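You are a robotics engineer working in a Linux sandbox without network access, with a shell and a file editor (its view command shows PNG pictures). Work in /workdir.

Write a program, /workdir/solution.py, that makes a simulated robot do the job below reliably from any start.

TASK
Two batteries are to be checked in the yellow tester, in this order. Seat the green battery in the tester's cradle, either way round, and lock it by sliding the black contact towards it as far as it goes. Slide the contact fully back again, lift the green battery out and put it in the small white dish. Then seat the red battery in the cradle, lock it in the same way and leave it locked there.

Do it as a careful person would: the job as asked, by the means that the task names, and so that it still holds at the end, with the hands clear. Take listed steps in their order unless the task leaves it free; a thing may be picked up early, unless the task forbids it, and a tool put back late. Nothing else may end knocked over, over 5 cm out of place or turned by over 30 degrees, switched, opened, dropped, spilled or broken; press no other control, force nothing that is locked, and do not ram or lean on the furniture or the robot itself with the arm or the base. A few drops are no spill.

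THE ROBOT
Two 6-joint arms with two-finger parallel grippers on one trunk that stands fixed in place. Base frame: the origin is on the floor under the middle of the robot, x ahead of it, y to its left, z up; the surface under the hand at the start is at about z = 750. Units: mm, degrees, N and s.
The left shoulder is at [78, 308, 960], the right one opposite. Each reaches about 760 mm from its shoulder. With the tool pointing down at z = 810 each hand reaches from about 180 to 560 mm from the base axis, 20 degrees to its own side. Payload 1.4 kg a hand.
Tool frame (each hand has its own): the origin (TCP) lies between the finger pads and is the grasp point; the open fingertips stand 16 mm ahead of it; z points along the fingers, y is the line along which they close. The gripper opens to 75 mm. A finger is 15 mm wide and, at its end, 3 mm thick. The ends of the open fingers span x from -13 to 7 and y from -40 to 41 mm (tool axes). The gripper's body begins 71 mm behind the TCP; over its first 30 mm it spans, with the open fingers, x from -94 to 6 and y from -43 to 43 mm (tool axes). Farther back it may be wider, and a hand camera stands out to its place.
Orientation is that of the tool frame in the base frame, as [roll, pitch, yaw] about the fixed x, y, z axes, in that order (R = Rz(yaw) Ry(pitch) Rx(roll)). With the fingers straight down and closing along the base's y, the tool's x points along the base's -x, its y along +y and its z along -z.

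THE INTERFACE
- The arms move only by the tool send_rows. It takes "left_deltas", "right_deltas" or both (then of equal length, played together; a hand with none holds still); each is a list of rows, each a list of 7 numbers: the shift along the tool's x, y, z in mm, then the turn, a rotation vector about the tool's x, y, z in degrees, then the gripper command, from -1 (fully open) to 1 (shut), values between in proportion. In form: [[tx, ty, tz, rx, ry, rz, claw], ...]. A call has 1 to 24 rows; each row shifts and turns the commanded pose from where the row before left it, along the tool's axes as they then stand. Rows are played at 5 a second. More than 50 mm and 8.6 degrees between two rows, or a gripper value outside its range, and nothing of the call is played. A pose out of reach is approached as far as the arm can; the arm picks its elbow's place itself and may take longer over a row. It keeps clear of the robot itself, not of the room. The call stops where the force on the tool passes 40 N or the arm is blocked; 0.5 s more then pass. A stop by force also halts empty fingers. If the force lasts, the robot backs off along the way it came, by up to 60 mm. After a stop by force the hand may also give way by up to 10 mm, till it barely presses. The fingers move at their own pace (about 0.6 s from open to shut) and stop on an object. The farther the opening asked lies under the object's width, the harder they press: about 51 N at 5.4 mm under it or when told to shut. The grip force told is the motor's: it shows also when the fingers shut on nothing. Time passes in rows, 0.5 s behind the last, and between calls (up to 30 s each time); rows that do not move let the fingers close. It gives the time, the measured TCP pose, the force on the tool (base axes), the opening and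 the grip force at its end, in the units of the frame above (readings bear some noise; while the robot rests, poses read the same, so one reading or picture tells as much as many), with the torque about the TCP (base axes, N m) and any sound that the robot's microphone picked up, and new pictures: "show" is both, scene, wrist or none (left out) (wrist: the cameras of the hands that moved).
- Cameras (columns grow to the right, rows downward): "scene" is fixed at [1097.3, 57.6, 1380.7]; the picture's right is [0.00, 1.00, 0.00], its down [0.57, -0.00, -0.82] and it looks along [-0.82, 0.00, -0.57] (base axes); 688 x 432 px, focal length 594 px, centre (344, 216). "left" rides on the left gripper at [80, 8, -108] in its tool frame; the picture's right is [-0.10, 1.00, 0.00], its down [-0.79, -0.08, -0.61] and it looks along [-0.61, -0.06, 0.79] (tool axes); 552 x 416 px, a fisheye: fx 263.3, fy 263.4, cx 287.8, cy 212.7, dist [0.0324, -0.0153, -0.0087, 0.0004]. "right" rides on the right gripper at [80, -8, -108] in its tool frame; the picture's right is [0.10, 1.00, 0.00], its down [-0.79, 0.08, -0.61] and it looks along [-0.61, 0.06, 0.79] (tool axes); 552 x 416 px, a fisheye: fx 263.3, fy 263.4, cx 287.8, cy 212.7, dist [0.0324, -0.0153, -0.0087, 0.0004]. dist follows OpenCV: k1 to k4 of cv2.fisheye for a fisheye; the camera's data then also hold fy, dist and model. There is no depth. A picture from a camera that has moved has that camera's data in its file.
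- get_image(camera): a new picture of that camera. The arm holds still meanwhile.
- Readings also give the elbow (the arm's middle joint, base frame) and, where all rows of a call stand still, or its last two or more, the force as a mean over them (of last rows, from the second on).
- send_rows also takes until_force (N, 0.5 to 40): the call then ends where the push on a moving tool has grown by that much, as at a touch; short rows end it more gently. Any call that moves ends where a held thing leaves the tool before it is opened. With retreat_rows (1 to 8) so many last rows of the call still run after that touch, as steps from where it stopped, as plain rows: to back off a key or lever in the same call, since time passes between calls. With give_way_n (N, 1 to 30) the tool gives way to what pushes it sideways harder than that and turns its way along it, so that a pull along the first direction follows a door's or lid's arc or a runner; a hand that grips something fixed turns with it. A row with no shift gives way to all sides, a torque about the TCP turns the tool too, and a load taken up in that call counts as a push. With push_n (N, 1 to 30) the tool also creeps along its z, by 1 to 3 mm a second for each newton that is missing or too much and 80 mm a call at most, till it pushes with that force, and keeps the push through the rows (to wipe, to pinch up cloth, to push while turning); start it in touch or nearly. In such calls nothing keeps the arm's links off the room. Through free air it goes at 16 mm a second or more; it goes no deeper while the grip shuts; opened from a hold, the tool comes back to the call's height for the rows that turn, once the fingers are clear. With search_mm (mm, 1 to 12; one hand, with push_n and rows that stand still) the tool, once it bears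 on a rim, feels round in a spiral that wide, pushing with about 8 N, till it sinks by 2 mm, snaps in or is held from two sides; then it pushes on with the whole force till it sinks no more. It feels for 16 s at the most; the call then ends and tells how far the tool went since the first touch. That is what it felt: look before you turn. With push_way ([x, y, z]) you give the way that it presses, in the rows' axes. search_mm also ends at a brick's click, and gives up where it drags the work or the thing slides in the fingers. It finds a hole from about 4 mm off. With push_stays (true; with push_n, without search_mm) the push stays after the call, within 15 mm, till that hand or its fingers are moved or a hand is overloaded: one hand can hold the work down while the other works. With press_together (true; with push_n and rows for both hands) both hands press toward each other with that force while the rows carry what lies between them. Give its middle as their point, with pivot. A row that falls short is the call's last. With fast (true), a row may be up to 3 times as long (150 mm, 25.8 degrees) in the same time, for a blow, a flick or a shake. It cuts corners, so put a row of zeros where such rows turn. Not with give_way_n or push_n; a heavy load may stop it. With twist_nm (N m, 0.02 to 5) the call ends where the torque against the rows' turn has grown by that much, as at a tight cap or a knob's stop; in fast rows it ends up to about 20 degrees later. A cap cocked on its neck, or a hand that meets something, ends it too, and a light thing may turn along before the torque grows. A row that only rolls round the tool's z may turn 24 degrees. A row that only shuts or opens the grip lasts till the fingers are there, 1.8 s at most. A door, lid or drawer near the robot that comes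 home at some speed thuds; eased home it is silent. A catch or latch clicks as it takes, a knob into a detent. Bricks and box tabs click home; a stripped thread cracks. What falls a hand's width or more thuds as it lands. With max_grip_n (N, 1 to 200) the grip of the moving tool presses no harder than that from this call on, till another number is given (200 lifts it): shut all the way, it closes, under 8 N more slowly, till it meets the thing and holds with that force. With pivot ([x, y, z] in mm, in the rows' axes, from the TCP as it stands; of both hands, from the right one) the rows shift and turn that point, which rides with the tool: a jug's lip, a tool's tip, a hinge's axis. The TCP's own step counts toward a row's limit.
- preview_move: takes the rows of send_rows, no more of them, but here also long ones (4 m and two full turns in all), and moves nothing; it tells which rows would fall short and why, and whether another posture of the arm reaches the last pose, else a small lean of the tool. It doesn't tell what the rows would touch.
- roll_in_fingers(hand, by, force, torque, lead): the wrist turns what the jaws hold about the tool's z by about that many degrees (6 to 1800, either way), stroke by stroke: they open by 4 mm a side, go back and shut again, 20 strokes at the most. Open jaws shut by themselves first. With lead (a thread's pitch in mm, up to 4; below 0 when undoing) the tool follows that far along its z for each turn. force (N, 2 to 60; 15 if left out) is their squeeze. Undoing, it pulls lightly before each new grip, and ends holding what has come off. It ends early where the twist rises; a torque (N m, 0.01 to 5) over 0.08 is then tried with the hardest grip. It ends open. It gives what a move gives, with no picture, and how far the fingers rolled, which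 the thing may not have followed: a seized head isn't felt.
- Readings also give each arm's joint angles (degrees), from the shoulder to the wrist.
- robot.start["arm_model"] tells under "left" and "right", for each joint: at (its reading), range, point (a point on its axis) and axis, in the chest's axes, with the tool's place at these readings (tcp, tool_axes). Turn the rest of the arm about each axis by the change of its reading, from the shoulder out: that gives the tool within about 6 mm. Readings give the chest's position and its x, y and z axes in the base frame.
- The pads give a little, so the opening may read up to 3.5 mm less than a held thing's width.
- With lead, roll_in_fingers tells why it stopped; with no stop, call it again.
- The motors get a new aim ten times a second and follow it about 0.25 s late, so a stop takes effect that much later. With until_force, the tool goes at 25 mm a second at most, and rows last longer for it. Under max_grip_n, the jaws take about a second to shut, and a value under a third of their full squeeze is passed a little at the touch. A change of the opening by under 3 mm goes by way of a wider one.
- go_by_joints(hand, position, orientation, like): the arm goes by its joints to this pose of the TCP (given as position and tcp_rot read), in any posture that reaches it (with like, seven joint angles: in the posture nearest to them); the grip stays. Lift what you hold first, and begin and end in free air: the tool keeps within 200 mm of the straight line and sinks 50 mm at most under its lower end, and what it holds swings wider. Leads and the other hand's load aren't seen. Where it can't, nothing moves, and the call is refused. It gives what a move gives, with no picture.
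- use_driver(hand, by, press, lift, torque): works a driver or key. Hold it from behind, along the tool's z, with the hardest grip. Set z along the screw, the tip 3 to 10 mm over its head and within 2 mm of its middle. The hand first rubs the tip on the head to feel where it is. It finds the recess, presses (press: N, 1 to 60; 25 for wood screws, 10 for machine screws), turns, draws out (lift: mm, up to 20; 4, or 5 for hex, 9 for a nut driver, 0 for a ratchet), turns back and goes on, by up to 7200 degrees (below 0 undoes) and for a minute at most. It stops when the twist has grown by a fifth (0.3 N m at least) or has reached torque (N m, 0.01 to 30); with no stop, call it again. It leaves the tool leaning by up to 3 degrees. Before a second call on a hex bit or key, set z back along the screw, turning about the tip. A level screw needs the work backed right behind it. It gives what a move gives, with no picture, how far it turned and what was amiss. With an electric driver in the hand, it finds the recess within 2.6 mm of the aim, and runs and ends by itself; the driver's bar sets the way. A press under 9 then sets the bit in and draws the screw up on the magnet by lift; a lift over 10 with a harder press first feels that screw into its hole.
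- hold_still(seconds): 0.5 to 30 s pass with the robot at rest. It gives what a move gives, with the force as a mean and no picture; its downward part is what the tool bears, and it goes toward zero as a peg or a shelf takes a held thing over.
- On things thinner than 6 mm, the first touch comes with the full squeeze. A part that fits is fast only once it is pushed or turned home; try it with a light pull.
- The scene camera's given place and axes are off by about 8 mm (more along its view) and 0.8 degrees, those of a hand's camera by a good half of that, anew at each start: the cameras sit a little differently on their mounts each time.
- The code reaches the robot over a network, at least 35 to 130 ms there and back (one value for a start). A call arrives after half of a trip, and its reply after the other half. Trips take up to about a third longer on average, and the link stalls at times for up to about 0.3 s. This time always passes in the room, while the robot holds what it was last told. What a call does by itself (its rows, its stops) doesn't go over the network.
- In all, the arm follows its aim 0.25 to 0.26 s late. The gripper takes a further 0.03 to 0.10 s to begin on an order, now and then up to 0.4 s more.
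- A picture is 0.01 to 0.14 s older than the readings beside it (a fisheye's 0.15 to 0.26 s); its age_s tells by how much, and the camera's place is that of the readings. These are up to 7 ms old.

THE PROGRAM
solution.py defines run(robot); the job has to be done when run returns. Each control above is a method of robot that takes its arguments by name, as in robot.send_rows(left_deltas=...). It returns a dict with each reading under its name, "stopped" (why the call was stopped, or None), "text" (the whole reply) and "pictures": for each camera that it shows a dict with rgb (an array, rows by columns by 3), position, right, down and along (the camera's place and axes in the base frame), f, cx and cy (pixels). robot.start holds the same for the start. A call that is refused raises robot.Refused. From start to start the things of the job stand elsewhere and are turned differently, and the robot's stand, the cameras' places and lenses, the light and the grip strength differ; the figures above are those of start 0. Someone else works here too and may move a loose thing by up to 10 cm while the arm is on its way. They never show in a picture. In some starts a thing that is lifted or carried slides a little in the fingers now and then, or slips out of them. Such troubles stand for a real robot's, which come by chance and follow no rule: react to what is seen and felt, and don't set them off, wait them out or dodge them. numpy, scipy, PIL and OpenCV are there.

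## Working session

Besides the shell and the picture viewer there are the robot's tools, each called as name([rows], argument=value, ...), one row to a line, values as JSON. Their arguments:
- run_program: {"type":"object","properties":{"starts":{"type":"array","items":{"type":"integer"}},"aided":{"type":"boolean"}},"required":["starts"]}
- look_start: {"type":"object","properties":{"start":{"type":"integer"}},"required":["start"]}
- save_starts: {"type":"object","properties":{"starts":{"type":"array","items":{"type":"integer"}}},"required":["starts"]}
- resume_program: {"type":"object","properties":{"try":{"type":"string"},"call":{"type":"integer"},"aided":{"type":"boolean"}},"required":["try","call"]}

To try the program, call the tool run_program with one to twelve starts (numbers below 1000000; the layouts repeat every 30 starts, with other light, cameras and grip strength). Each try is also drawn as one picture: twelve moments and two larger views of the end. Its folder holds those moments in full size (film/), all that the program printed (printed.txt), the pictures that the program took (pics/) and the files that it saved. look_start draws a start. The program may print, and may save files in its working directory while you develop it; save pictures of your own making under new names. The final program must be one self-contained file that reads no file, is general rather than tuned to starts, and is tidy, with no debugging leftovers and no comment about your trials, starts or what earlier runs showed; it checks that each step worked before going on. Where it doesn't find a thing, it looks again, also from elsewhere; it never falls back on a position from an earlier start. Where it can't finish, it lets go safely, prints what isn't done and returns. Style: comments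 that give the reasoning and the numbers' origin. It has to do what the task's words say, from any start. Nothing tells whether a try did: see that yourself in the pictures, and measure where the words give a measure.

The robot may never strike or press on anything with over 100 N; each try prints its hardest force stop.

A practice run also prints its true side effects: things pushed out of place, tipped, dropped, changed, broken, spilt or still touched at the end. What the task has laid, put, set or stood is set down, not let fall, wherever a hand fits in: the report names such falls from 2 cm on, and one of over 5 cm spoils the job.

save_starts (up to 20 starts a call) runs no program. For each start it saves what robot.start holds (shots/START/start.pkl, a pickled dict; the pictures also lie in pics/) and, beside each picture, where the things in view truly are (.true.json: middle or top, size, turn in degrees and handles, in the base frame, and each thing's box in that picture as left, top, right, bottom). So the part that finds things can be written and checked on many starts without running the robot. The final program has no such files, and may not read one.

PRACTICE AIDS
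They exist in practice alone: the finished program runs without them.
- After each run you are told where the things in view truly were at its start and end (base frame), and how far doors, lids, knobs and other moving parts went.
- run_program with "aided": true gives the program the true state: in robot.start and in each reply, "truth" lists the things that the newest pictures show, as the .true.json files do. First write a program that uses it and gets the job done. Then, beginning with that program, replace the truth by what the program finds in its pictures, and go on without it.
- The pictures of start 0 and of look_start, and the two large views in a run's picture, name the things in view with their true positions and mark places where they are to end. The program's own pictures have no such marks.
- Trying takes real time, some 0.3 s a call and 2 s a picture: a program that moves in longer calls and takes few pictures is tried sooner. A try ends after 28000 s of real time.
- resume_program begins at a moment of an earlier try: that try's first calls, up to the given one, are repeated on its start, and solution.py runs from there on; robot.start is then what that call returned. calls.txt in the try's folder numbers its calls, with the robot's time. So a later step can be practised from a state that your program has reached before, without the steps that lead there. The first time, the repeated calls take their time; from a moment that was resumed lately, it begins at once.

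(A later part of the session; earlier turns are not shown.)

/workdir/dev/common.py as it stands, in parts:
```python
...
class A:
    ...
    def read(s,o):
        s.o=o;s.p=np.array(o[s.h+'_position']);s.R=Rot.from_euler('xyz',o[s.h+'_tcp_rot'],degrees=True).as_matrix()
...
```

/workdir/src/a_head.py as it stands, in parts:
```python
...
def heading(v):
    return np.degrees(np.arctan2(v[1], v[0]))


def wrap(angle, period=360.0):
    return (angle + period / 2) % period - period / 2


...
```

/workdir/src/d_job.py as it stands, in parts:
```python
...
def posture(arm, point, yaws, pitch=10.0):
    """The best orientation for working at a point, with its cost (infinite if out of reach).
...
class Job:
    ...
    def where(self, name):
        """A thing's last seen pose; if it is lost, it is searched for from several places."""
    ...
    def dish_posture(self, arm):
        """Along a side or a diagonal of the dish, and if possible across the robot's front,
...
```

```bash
            arm.move(arm.tip + (self.TRAVEL_Z - arm.tip[2]) * Z, pace=10)
        if arm.tip[2] < height - 10:
            point = arm.tip + (height - arm.tip[2]) * Z
            rot = posture(arm, point, [heading(arm.rot[:, 0])], pitch_of(arm.rot))[1]
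            if rot is not None:
                arm.move(point, rot)

    def park(self, arm):
        """Beside the work area, out of the other arm's way and of the scene camera's sight."""
        if arm is self.active:
            self.rise(self.LOOK_Z - 30)
        arm.move(np.array([300, 420 if arm.side == "left" else -420, BENCH_Z + 150]), tool_rotation(180))
        self.parked.add(arm)
        if arm is self.active:
            self.active = None

    def travel(self, arm, point, rot, opening=None):
        """Bring a hand to a point above the work, with the other one parked."""
        for other in self.arms:
            if other is not arm and other not in self.parked:
                self.park(other)
        self.active = arm
        self.parked.discard(arm)
        self.rise(self.TRAVEL_Z)
        arm.move(point, rot, opening)

    def above(self, point):
        return np.array([point[0], point[1], self.TRAVEL_Z])

    def reachable(self, arm, point, yaws, pitch=10.0):
        rot = posture(arm, point, yaws, pitch)[1]
        if rot is None:
            raise Trouble(f"the {arm.side} hand cannot reach {np.round(point)}")
        return rot

    def cradle_posture(self, arm, pitch=10.0):
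        tester = self.where("tester")
        return posture(arm, tester[0], along(tester[1][:, 1]), pitch)

    def hand_for_tester(self):
        """The hand whose camera is on the contact's side sees it best."""
        def cost(arm):
            effort, rot = self.cradle_posture(arm)
            return effort + 40 * (rot is not None and rot[:, 0] @ self.known["tester"][1][:, 1] > 0)
        return min(self.arms, key=cost)

    def orient(self, arm):
        """A hand's first look at the tester, from high enough for any error of the readings."""
        if not arm.levelled:
            tester = self.where("tester")
            point = tester[0] + 100 * Z
            self.travel(arm, point, self.reachable(arm, point, along(tester[1][:, 1])), FULL_OPENING)
            arm.calibrate(arm.picture())
            self.see_tester()

    def hover_at_tester(self, arm, y, opening=None, pitch=10.0):
        """Go above a point of the cradle's axis, following the tester if it has been moved."""
        self.orient(arm)
        for _ in range(3):
            tester = self.where("tester")
            rot = self.reachable(arm, tester[0], along(tester[1][:, 1]), pitch)
            self.travel(arm, self.above(place(tester, y * Y)), rot, opening)
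            view = self.see_tester()
            shift = np.linalg.norm(self.known["tester"][0] - tester[0])
            twist = heading(tester[1].T @ self.known["tester"][1][:, 0])
            if shift < 12 and abs(twist) < 8:
                return view, upright(twist) @ rot
        raise Trouble("the tester does not keep still")

    # ------------------------------------------------------------ gripping

    def holding(self):
        """Shut on a battery or the contact, the fingers read 13 to 14 mm."""
        return 10.5 < self.active.opening < 16

    def check_grip(self):
        if not self.holding():
            raise Trouble("the battery is not in the fingers")

    def grip_battery(self, colour, rot, opening, floor):
        """Bring the fingertips down on the floor on either side of a battery, and lift it."""
        arm = self.active
        middle = self.known[colour][0]
        spot = np.array([middle[0], middle[1], floor])
        arm.settle(spot + 22 * Z, rot, opening)
        arm.touch(spot, rot)
        view = arm.view(arm.picture())
        fit = fit_battery(view, colour, self.known[colour], [5, 4, 3, 1, 5])
        if not fit:
            raise Trouble("the battery is not between the fingers")
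        ahead, aside, _ = local((arm.tip, upright(heading(arm.rot[:, 0]))), fit.position)
        if abs(ahead) > 9 or abs(aside) > opening / 2 - 5 or arm.sole > fit.position[2]:
            raise Trouble("the fingers came down beside their place")
        arm.set_opening(0)
        self.check_grip()
        # Shutting centres the battery and turns it parallel to the pads.
        axis = unit(arm.rot.T @ fit.rot[:, 0] * [1, 0, 1])
        up = np.cross(axis, Y) * np.sign(np.cross(axis, Y) @ arm.rot[2])
        self.held = colour, (local(arm.pose, fit.position) * [1, 0, 1],
                             np.column_stack([axis, np.cross(up, axis), up]))
        self.rise(self.TRAVEL_Z)
        self.check_grip()

    def release(self, opening):
        arm, (colour, (position, rot)) = self.active, self.held
        self.known[colour] = place(arm.pose, position), arm.rot @ rot
        self.held = None
        arm.set_opening(opening)
        self.rise(self.TRAVEL_Z)

    def pick_up(self, colour, destination):
        """Pick a battery up from where it lies, with a hand that also reaches its destination."""
        def plan(arm):
            cost, rot = destination(arm)
            if rot is None:
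                return cost, None, arm
            middle, axes = self.where(colour)
            more, rot = posture(arm, middle, along(axes[:, 0]), pitch_of(rot))
            return cost + more + 8 * (arm is not self.active), rot, arm

        for _ in range(5):
            _, rot, arm = min(map(plan, self.arms), key=lambda option: option[0])
            if rot is None:
                raise Trouble(f"no hand reaches the {colour} battery")
            self.orient(arm)
            before = self.where(colour)
            self.travel(arm, self.above(before[0]) + 10 * Z, rot, 30)
            on_tester = self.ground(before[0]) == DECK_Z
            battery = self.see_battery(colour, self.see_tester() if on_tester else arm.view(arm.picture()))
            twist = wrap(heading(battery[1][:, 0]) - heading(rot[:, 0]), 180)
            if np.linalg.norm((battery[0] - before[0])[:2]) < 12 and abs(twist) < 10:
                break
        else:
            raise Trouble(f"cannot get the hand over the {colour} battery")
        rot = upright(twist) @ rot
        if self.in_cradle(battery):
            # Opened by 21 mm, the fingertips come down on the rails and not outside them.
            self.grip_battery(colour, rot, 21, DECK_Z + RAIL_HEIGHT)
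        else:
            self.grip_battery(colour, rot, 30, self.ground(battery[0]))

    def in_cradle(self, battery):
        tester = self.known["tester"]
        across, lengthwise, height = local(tester, battery[0])
        return (abs(across) < 3.5 and abs(lengthwise) < 10 and abs(height - CELL_RADIUS) < 4
                and abs(battery[1][:, 0] @ tester[1][:, 1]) > np.cos(np.radians(8)))

    def check_seated(self, colour, view):
        """The battery must lie flat between the rails; its dip and height are left free."""
        battery = fit_battery(view, colour, self.see_battery(colour, view), [3, 2, 3, 8, 3])
        if not battery or not self.in_cradle(battery):
            raise Trouble(f"the {colour} battery does not lie in the cradle")

    # ------------------------------------------------------------ the steps

    def seat(self, colour):
        if not self.held:
            self.pick_up(colour, self.cradle_posture)
        arm = self.active
        # At the pitch of the pick the battery lies level.
        axis = self.held[1][1][:, 0]
        view, rot = self.hover_at_tester(arm, 0, pitch=np.degrees(np.arctan(-axis[2] / axis[0])))
        # The cradle leaves 7 mm at either end; the battery is centred twice on its way in.
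        for height in (27, 14):
            self.check_grip()
            spot = self.known["tester"][0] - rot @ self.see_held(view) * [1, 1, 0]
            arm.settle(spot + height * Z, rot)
            view = self.see_tester()
        self.check_grip()
        spot = self.known["tester"][0] - rot @ self.see_held(view) * [1, 1, 0]
        if np.linalg.norm((spot - arm.tip)[:2]) > 7:
            raise Trouble("the battery is not over the cradle")
        arm.touch(spot + RAIL_HEIGHT * Z, rot)
        view = self.see_tester()
        across, lengthwise, height = local(self.known["tester"], place(arm.pose, self.see_held(view)))
        self.check_grip()
        if abs(across) > 4.5 or abs(lengthwise) > 7 or height > CELL_RADIUS + 9:
            raise Trouble("the battery did not go down into the cradle")
        self.release(22)
        self.check_seated(colour, self.see_tester())

    def travel_of_slider(self, view):
        travel = slider_travel(view, self.known["tester"])
        if travel is None:
            raise Trouble("cannot make out the contact")
        return travel

    def slide(self, goal):
        """Slide the contact to one of its stops, and see that it stays there."""
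        arm = self.hand_for_tester()
        view, rot = self.hover_at_tester(arm, -25, opening=30)
        travel = self.travel_of_slider(view)
        way = 1 if goal else -1
        # The upper half of the contact is gripped, a little to its back, clear of the battery.
        for height in (32, 14):
            arm.settle(place(self.known["tester"], [0, SLIDER[:, 1].mean() + travel - 1, height]), rot)
            self.see_tester()
        across, lengthwise, height = local(self.known["tester"], arm.tip)
        if abs(across) > 5 or abs(lengthwise - SLIDER[:, 1].mean() - travel) > 6 or not 8 < height < 19:
            raise Trouble("the fingers are not at the contact")
        arm.set_opening(0)
        if not self.holding():
            raise Trouble("the contact is not in the fingers")
        # The tester is light and loose: pressed down with some 3 N, it keeps its place.
        arm.ease()
        arm.push(-8 * Z)
        step = abs(goal - travel) + 2
        for _ in range(6):
            arm.push(way * step * self.known["tester"][1][:, 1])
            before, travel = travel, self.travel_of_slider(self.see_tester())
            # At the stop one more push brings it no farther.
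            if way * (goal - travel) < 1.5 and way * (travel - before) < 0.5:
                break
            step = max(way * (goal - travel), 0) + 4
        arm.ease()
        arm.set_opening(30)
        self.rise(self.TRAVEL_Z)
        view = self.see_tester()
        if way * (goal - self.travel_of_slider(view)) > 1.2:
            raise Trouble("the contact is not at its stop")
        return view

    def lock(self, colour):
        self.slide(SLIDER_TRAVEL)

    def unlock(self):
        self.slide(0)

    def dish_posture(self, arm):
        """Along a side or a diagonal of the dish, and if possible across the robot's front,
        where the slim backs of the fingers face the bins behind the dish."""
        position, rot = self.where("dish")
        yaws = [heading(rot[:, 0]) + 45 * k for k in range(8)]
        options = [posture(arm, position, [yaw]) for yaw in yaws]
        return min(((cost + 8 * abs(np.cos(np.radians(yaw))), rot) for yaw, (cost, rot) in zip(yaws, options)),
                   key=lambda option: option[0])

    def put_in_dish(self, colour):
        if not self.held:
            self.pick_up(colour, self.dish_posture)
        arm = self.active
        for _ in range(4):
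            before, rot = self.where("dish")[0], self.dish_posture(arm)[1]
            if rot is None:
                raise Trouble("the dish is out of reach")
            self.travel(arm, self.above(before), rot)
            self.check_grip()
            view = self.see_dish()
            if np.linalg.norm((self.known["dish"][0] - before)[:2]) < 20:
                break
        spot = self.known["dish"][0] - rot @ self.see_held(view) * [1, 1, 0]
        arm.settle(spot + 24 * Z, rot)
        self.check_grip()
        view = self.see_dish()
        spot = self.known["dish"][0] - rot @ self.see_held(view) * [1, 1, 0]
        if np.linalg.norm((spot - arm.tip)[:2]) > 8:
            raise Trouble("the battery is not over the dish")
        arm.touch(spot + DISH_WALL * Z, rot)
        self.check_grip()
        if arm.sole > spot[2] + DISH[1, 2] - 3:
            raise Trouble("the battery did not go down into the dish")
        self.release(24)
        self.check_in_dish(colour)

    def check_in_dish(self, colour):
        battery = self.see_battery(colour, self.see_dish())
        ends = local(self.known["dish"], place(battery, np.outer((-0.5, 0.5), CELL_LENGTH * X)))
        if np.abs(ends[:, :2]).max() > DISH[1, 0]:
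            raise Trouble(f"the {colour} battery does not lie in the dish")

    # ------------------------------------------------------------ when a step fails

    def recover(self):
        """Get the active hand free, keeping a battery only if it is still in the fingers."""
        arm = self.active
        if arm:
            arm.ease()
            if self.held and not self.holding():
                colour, (position, rot) = self.held
                self.known[colour], self.held = (place(arm.pose, position), arm.rot @ rot), None
                self.rise(self.TRAVEL_Z)
                self.known[colour] = None
            elif not self.held and arm.opening_asked == 0:
                arm.set_opening(min(arm.opening + 9, FULL_OPENING))
            self.rise(self.TRAVEL_Z)

    def finish(self):
        """Set down what is still held, and take both hands away."""
        if self.held:
            arm = self.active
            arm.touch(arm.tip + (self.ground(arm.tip) - arm.tip[2]) * Z, arm.rot)
            self.release(24)
        if self.active:
            self.park(self.active)


def run(robot):
    job = Job(robot)
    steps = [("seat the green battery", job.seat, "green"),
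             ("lock the green battery", job.lock, "green"),
             ("slide the contact back", job.unlock),
             ("put the green battery in the dish", job.put_in_dish, "green"),
             ("seat the red battery", job.seat, "red"),
             ("lock the red battery", job.lock, "red")]
    failures = 0
    while steps and failures < 8:
        name, step, *arguments = steps[0]
        try:
            if failures:
                job.recover()
            step(*arguments)
            steps, failures = steps[1:], 0
        except (Trouble, robot.Refused) as trouble:
            print(f"{name}: {trouble}")
            failures += 1
    try:
        job.recover()
        job.finish()
    except (Trouble, robot.Refused) as trouble:
        print(f"take the hands away: {trouble}")
    print("Not done: " + "; ".join(step[0] for step in steps) if steps else "Done.")
E
cat > dev/log.py <<'E'


import pickle, traceback, time
np.set_printoptions(precision=1, suppress=True, linewidth=200)
class Log:
    def __init__(s,robot):
        s.r=robot; s.start=robot.start; s.Refused=robot.Refused; s.log=[('start',{},robot.start)]; s.state={}; s.job=None
    def __getattr__(s,n):
        f=getattr(s.r,n)
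        def g(**k):
            o=f(**k); s.log.append((n,k,o))
            if n=='get_image' and s.job:
                j=s.job;s.state[len(s.log)-1]=dict(known={a:(None if b is None else tuple(b[:2])) for a,b in j.known.items()},held=j.held,arms={a.side:(a.error_shift.copy(),a.error_rot.copy(),a.mount) for a in j.arms})
            return o
        return g
    def save(s):
        pickle.dump(s.log,open('log.pkl','wb'));pickle.dump(s.state,open('state.pkl','wb'));open('trace.txt','w').write('\n'.join(TR)+'\n')
TR=[];RB=[None]
def tr(*a): TR.append(f'{len(RB[0].log)-1:3d} '+' '.join(str(round(float(x),2)) if isinstance(x,(float,np.floating)) else str(x) for x in a))
_print=print
def print(*a): _print(f'[{len(RB[0].log)-1}]',*a); tr('>>>>',*a)
_glide=Arm.glide
def glide(s,first,last,pace,opening=None):
    try: return _glide(s,first,last,pace,opening)
    finally:
        if last is not None:
            t,r,_=s.chain.forward(last);o=RB[0].log[-1][2]
            tr('   ',s.side[0],'to',t+s.error_shift,'err',s.read_tip-t,'rot',rotvec_of(s.read_rot@r.T),'w',s.opening,'t',o.get('time_s'),{k:v for k,v in o.items() if 'sound' in k or 'hear' in k} or '')
Arm.glide=glide
def wrapfit(name):
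    f=globals()[name]
    def g(*a,**k):
        r=f(*a,**k)
        if isinstance(r,Fit): tr(name,r.position,'yaw',round(heading(r.rot[:,0]),1),'dip',round(pitch_of(r.rot),1),'sup',r.support,'seen',r.seen)
        elif name=='posture': pass
        else: tr(name,r if r is None or np.isscalar(r) else [x[0] for x in r] if isinstance(r,list) else (r[0],round(heading(r[1][:,0]))))
        return r
    globals()[name]=g
for _n in ('fit_tester','fit_battery','fit_dish','slider_travel','find_dish','battery_patches','cap_first'): wrapfit(_n)
def wrapm(name):
    f=getattr(Job,name)
    def g(s,*a,**k):
        RB[0].job=s
        if not name.startswith('see') and name!='travel': tr('==',name,[x for x in a if isinstance(x,(str,int,float))])
        r=f(s,*a,**k)
        if name=='see_tester': tr('  tip in T',local(s.known['tester'],s.active.tip),'err',s.active.error_shift[2],rotvec_of(s.active.error_rot))
        if name=='see_held': tr('  held',s.held[1][0],s.held[1][1][:,0].round(2).tolist())
        if name=='travel': a=s.active;tr('  posture yaw',round(heading(a.rot[:,0])),'pitch',round(pitch_of(a.rot)),'roll',round(np.degrees(a.rot[2,1])),'q',a.joints.round())
        return r
    setattr(Job,name,g)
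for _n in ('seat','slide','put_in_dish','pick_up','grip_battery','release','recover','see_tester','see_held','travel'): wrapm(_n)
_run=run
def run(robot):
    robot=RB[0]=Log(robot)
    try: _run(robot)
    except Exception: _print(traceback.format_exc())
    finally: robot.save()
E
cat > mk.sh <<'E'
cat src/a_head.py src/b_vision.py src/c_arm.py src/d_job.py > /tmp/final.py
if [ "$1" = final ]; then cp /tmp/final.py solution.py; else cat /tmp/final.py dev/log.py > solution.py; fi
python -c "import ast;ast.parse(open('solution.py').read())"
E
sh mk.sh
cat > dev/t_post.py <<'E'
import sys,pickle,json,time,types
exec(open('/tmp/final.py').read())
np.set_printoptions(precision=0,suppress=True,linewidth=200)
def d(a,p,r):
    c,rot=r
    if rot is None: return f'{a.side[0]}:--'
    return f"{a.side[0]}:c{c:.0f} y{heading(rot[:,0]):.0f} p{pitch_of(rot):.0f} r{np.degrees(rot[2,1]):.0f}"
for i in range(30):
    s=pickle.load(open(f'shots/{i}/start.pkl','rb'));t0=time.time()
    j=Job(types.SimpleNamespace(start=s));o=[i,j.known['tester'][0][:2]]
    cp={a:j.cradle_posture(a) for a in j.arms};o+=[d(a,0,cp[a]) for a in j.arms]
    for c,a in (('green',j.arms[1]),('red',j.arms[0])):
        m,ax=j.known[c];o+=['|',c[0],m[:2],d(a,m,posture(a,m,along(ax[:,0]),pitch_of(cp[a][1])))]
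    o+=['| D',j.known['dish'][0][:2],d(j.arms[0],0,j.dish_posture(j.arms[0]))]
    print(*o,round(time.time()-t0,1))
E
python dev/t_post.py
```

```text
0 [413. -54.] r:c0 y-91 p10 r0 l:c0 y89 p10 r0 | g [474. 149.] l:c0 y-177 p10 r0 | r [ 397. -257.] r:c0 y167 p10 r0 | D [ 494. -236.] r:c2 y105 p10 r0 4.9
1 [373. -56.] r:c0 y-90 p10 r0 l:c0 y90 p10 r0 | g [409.  55.] l:c0 y-135 p10 r0 | r [312. -94.] r:c0 y106 p10 r0 | D [ 438. -230.] r:c3 y-112 p10 r0 3.4
2 [381.  -4.] r:c0 y-89 p10 r0 l:c0 y91 p10 r0 | g [371. 167.] l:c0 y-167 p10 r0 | r [ 366. -191.] r:c0 y-99 p10 r0 | D [ 486. -202.] r:c3 y-112 p10 r0 4.2
3 [431.  24.] r:c0 y-90 p10 r0 l:c0 y90 p10 r0 | g [525. 123.] l:c0 y-141 p10 r0 | r [ 380. -249.] r:c0 y-110 p10 r0 | D [520. -98.] r:c1 y98 p10 r0 4.7
4 [436. -42.] r:c0 y-90 p10 r0 l:c2 y90 p10 r0 | g [544.   1.] l:c22 y-130 p10 r-15 | r [ 335. -139.] r:c0 y172 p10 r0 | D [ 514. -342.] r:c0 y-90 p10 r0 4.9
5 [421.  33.] r:c0 y-90 p10 r0 l:c0 y90 p10 r0 | g [478. 192.] l:c0 y108 p10 r0 | r [357. -86.] r:c0 y152 p10 r0 | D [ 444. -218.] r:c1 y-98 p10 r0 5.0
6 [418.   0.] r:c0 y-90 p10 r0 l:c0 y90 p10 r0 | g [497. 222.] l:c0 y150 p10 r0 | r [ 362. -142.] r:c0 y158 p10 r0 | D [ 414. -256.] r:c1 y-98 p10 r0 5.2
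7 [379.   4.] r:c0 y-90 p10 r0 l:c0 y90 p10 r0 | g [471.  50.] l:c0 y-118 p10 r0 | r [ 354. -196.] r:c0 y106 p10 r0 | D [ 420. -158.] r:c1 y98 p10 r0 4.0
8 [424.  -8.] r:c0 y-91 p10 r0 l:c1 y89 p10 r0 | g [467. 201.] l:c0 y-177 p10 r0 | r [ 324. -164.] r:c0 y146 p10 r0 | D [ 448. -126.] r:c1 y-98 p10 r0 7.1
9 [378. -64.] r:c0 y-90 p10 r0 l:c0 y90 p10 r0 | g [317.  24.] l:c0 y-146 p10 r0 | r [ 301. -187.] r:c0 y153 p10 r0 | D [ 410. -270.] r:c1 y-98 p10 r0 3.3
10 [415.   7.] r:c0 y-90 p10 r0 l:c0 y90 p10 r0 | g [447. 121.] l:c0 y-157 p10 r0 | r [ 328. -253.] r:c0 y-153 p10 r0 | D [ 462. -194.] r:c3 y-112 p10 r0 3.0
11 [461. -48.] r:c0 y-90 p10 r0 l:c10 y90 p20 r0 | g [449. 126.] l:c0 y112 p20 r0 | r [ 425. -264.] r:c0 y146 p10 r0 | D [ 524. -266.] r:c1 y98 p10 r0 4.7
12 [466.  58.] r:c15 y-90 p25 r0 l:c0 y90 p10 r0 | g [552. 121.] l:c8 y100 p10 r5 | r [ 452. -149.] r:c0 y108 p25 r0 | D [ 542. -230.] r:c2 y105 p10 r0 7.8
13 [422.  41.] r:c0 y-90 p10 r0 l:c0 y90 p10 r0 | g [508. 244.] l:c0 y-133 p10 r0 | r [387. -56.] r:c0 y150 p10 r0 | D [ 484. -176.] r:c2 y-105 p10 r0 6.3
14 [437.  62.] r:c7 y-90 p15 r0 l:c0 y90 p10 r0 | g [442. 174.] l:c0 y168 p10 r0 | r [ 406. -143.] r:c0 y163 p15 r0 | D [490. -92.] r:c0 y-90 p10 r0 5.7
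15 [461.  55.] r:c11 y-91 p20 r0 l:c0 y89 p10 r0 | g [469. 165.] l:c0 y162 p10 r0 | r [439. -50.] r:c0 y170 p20 r0 | D [ 506. -204.] r:c0 y-90 p10 r0 4.5
16 [466.  -2.] r:c0 y-90 p10 r0 l:c1 y90 p10 r0 | g [445. 170.] l:c0 y-122 p10 r0 | r [ 382. -116.] r:c0 y-104 p10 r0 | D [ 540. -292.] r:c2 y105 p10 r0 6.8
17 [408. -51.] r:c0 y-90 p10 r0 l:c0 y90 p10 r0 | g [510.  -2.] l:c10 y139 p20 r0 | r [ 340. -136.] r:c0 y-131 p10 r0 | D [ 496. -346.] r:c0 y-90 p10 r0 6.7
18 [376.  53.] r:c0 y-90 p10 r0 l:c0 y90 p10 r0 | g [431. 173.] l:c0 y153 p10 r0 | r [282. -71.] r:c0 y-90 p10 r0 | D [ 446. -202.] r:c2 y105 p10 r0 4.6
19 [353.   8.] r:c0 y-92 p10 r0 l:c1 y88 p10 r0 | g [410. 108.] l:c0 y-98 p10 r0 | r [ 346. -163.] r:c0 y159 p10 r0 | D [ 388. -258.] r:c2 y105 p10 r0 5.8
20 [429.  47.] r:c2 y-90 p10 r0 l:c0 y90 p10 r0 | g [500. 199.] l:c0 y-167 p10 r0 | r [423. -86.] r:c0 y-180 p10 r0 | D [ 496. -230.] r:c2 y-105 p10 r0 4.9
21 [369.  -1.] r:c0 y-90 p10 r0 l:c0 y90 p10 r0 | g [352. 143.] l:c0 y156 p10 r0 | r [ 324. -268.] r:c0 y-165 p10 r0 | D [ 316. -184.] r:c2 y-105 p10 r0 7.4
22 [364.  58.] r:c0 y-90 p10 r0 l:c0 y90 p10 r0 | g [410. 249.] l:c0 y104 p10 r0 | r [269. -19.] r:c0 y-148 p10 r0 | D [ 414. -194.] r:c1 y98 p10 r0 4.5
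23 [370.   3.] r:c0 y-90 p10 r0 l:c0 y90 p10 r0 | g [366. 251.] l:c0 y-98 p10 r0 | r [ 304. -174.] r:c0 y-180 p10 r0 | D [ 418. -228.] r:c1 y98 p10 r0 5.8
24 [421.  63.] r:c5 y-90 p15 r0 l:c0 y90 p10 r0 | g [465. 243.] l:c0 y-155 p10 r0 | r [324. -91.] r:c0 y-114 p15 r0 | D [ 488. -202.] r:c1 y98 p10 r0 7.9
25 [472. -53.] r:c0 y-90 p10 r0 l:c15 y90 p25 r0 | g [540.  91.] l:c0 y-165 p25 r0 | r [ 416. -307.] r:c0 y-167 p10 r0 | D [ 528. -244.] r:c2 y-105 p10 r0 4.8
26 [403.   8.] r:c0 y-90 p10 r0 l:c0 y90 p10 r0 | g [387. 260.] l:c0 y-127 p10 r0 | r [318. -92.] r:c6 y-79 p10 r0 | D [ 472. -248.] r:c2 y105 p10 r0 3.8
27 [413.   1.] r:c0 y-90 p10 r0 l:c0 y90 p10 r0 | g [414. 230.] l:c0 y-90 p10 r0 | r [350. -93.] r:c2 y-86 p10 r0 | D [ 470. -174.] r:c2 y105 p10 r0 6.7
28 [422. -54.] r:c0 y-90 p10 r0 l:c1 y90 p10 r0 | g [396.  68.] l:c2 y86 p10 r0 | r [ 356. -309.] r:c0 y97 p10 r0 | D [ 508. -254.] r:c1 y-98 p10 r0 6.0
29 [367.   2.] r:c0 y-90 p10 r0 l:c0 y90 p10 r0 | g [471.  95.] l:c0 y158 p10 r0 | r [ 360. -153.] r:c0 y170 p10 r0 | D [ 452. -154.] r:c1 y-98 p10 r0 4.5
```

```bash
cd /workdir; python - <<'E'
s=open('src/d_job.py').read()
a=s.index('    def dish_posture');b=s.index('    def put_in_dish')
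s=s[:a]+'''    def dish_posture(self, arm):
        """The battery along a side or a diagonal of the dish, with little turning of the wrist."""
        position, axes = self.where("dish")
        options = []
        for yaw in heading(axes[:, 0]) + np.arange(0, 360, 45):
            cost, rot = posture(arm, position, [yaw])
            options.append((cost + abs(wrap(yaw - heading(arm.rot[:, 0]))) / 10, rot))
        return min(options, key=lambda option: option[0])

'''+s[b:]
open('src/d_job.py','w').write(s)
E
sh mk.sh
```

```text
(no output)
```

run_program(starts=[0], aided=true)

```text
start 0: the program ran to its end; ended at 201 s after 132 calls; force stops 0; side effects: none; picture: runs/006_start0/film.png
truly, at the start (base frame, mm): aa battery middle [479.0, 154.0, 757.0], turned 3.0 degrees; tester cradle top [421.0, -47.0, 764.0], turned -90.0 degrees; contact slider middle [421.0, -86.0, 775.0], slid to 0.0 (shut 0.0, open 16.0); white weighing dish middle [518.0, -225.0, 757.0], turned -176.0 degrees; aa battery middle [408.0, -248.0, 757.0], turned -12.0 degrees; cell tester middle [435.0, -50.0, 765.0], turned -90.0 degrees; green-spot cap middle [611.0, -89.0, 821.0], turned -40.0 degrees; blue-spot cap middle [611.0, -17.0, 821.0], turned -90.0 degrees; green-topped cylinder middle [611.0, -89.0, 789.0], turned -40.0 degrees; front belt selector middle [596.0, 278.0, 802.0], turned to 0.0 degrees (shut -45.0, open 45.0); blue-topped cylinder middle [611.0, -17.0, 789.0], turned -90.0 degrees; speed table note middle [619.0, 379.0, 751.0], its own corners [[567.0, 429.0, 750.0], [567.0, 329.0, 750.0], [672.0, 329.0, 750.0], [672.0, 429.0, 750.0]], 100% lying open; pass bin middle [645.0, -205.0, 775.0], turned -90.0 degrees; rear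 belt selector middle [596.0, 212.0, 802.0], turned to 0.0 degrees (shut -45.0, open 45.0); orange-spot cap middle [679.0, -89.0, 821.0], turned 60.0 degrees; mode dial middle [596.0, 81.0, 802.0], turned to 0.0 degrees (shut 0.0, open 60.0)
truly, at the end (base frame, mm): aa battery middle [516.0, -224.0, 761.0], turned -132.0 degrees; tester cradle top [420.0, -48.0, 764.0], turned -91.0 degrees; contact slider middle [420.0, -71.0, 775.0], slid to 16.0 (shut 0.0, open 16.0); white weighing dish middle [518.0, -225.0, 757.0], turned -176.0 degrees; aa battery middle [422.0, -40.0, 771.0], turned 89.0 degrees; front belt selector middle [596.0, 278.0, 802.0], turned to 0.0 degrees (shut -45.0, open 45.0); speed table note middle [619.0, 379.0, 751.0], its own corners [[567.0, 429.0, 750.0], [567.0, 329.0, 750.0], [672.0, 329.0, 750.0], [672.0, 429.0, 750.0]], 100% lying open; rear belt selector middle [596.0, 212.0, 802.0], turned to 0.0 degrees (shut -45.0, open 45.0); reject bin middle [645.0, -335.0, 775.0], turned -90.0 degrees; power switch middle [659.0, 290.0, 796.0], turned to 11.0 degrees (shut -11.0, open 11.0); front drive wheel middle [691.0, 484.0, 801.0], turned to 0.0 degrees (shut 0.0, open 360.0); speed dial middle [596.0, 146.0, 802.0], turned to 90.0 degrees (shut 0.0, open 180.0); cell tester middle [434.0, -51.0, 765.0], turned -91.0 degrees; pass bin middle [645.0, -205.0, 775.0], turned -90.0 degrees
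truly, parts that move: contact slider slides from 0 (shut) to 16 (open) mm: 0 at the start, 0 to 16.1 on the way, 16 at the end; front belt selector turns from -45 (shut) to 45 (open) degrees: 0 at the start, 0 to 0 on the way, 0 at the end; rear belt selector turns from -45 (shut) to 45 (open) degrees: 0 at the start, 0 to 0 on the way, 0 at the end; mode dial turns from 0 (shut) to 60 (open) degrees: 0 at the start, 0 to 0 on the way, 0 at the end; power switch turns from -11 (shut) to 11 (open) degrees: 11 at the start, 11 to 11 on the way, 11 at the end; speed dial turns from 0 (shut) to 180 (open) degrees: 90 at the start, 90 to 90 on the way, 90 at the end; emergency stop button slides from 0 (shut) to 6 (open) mm: 0 at the start, 0 to 0 on the way, 0 at the end; jog button slides from 0 (shut) to 3 (open) mm: -0 at the start, -0 to -0 on the way, -0 at the end
[132] Done.
```

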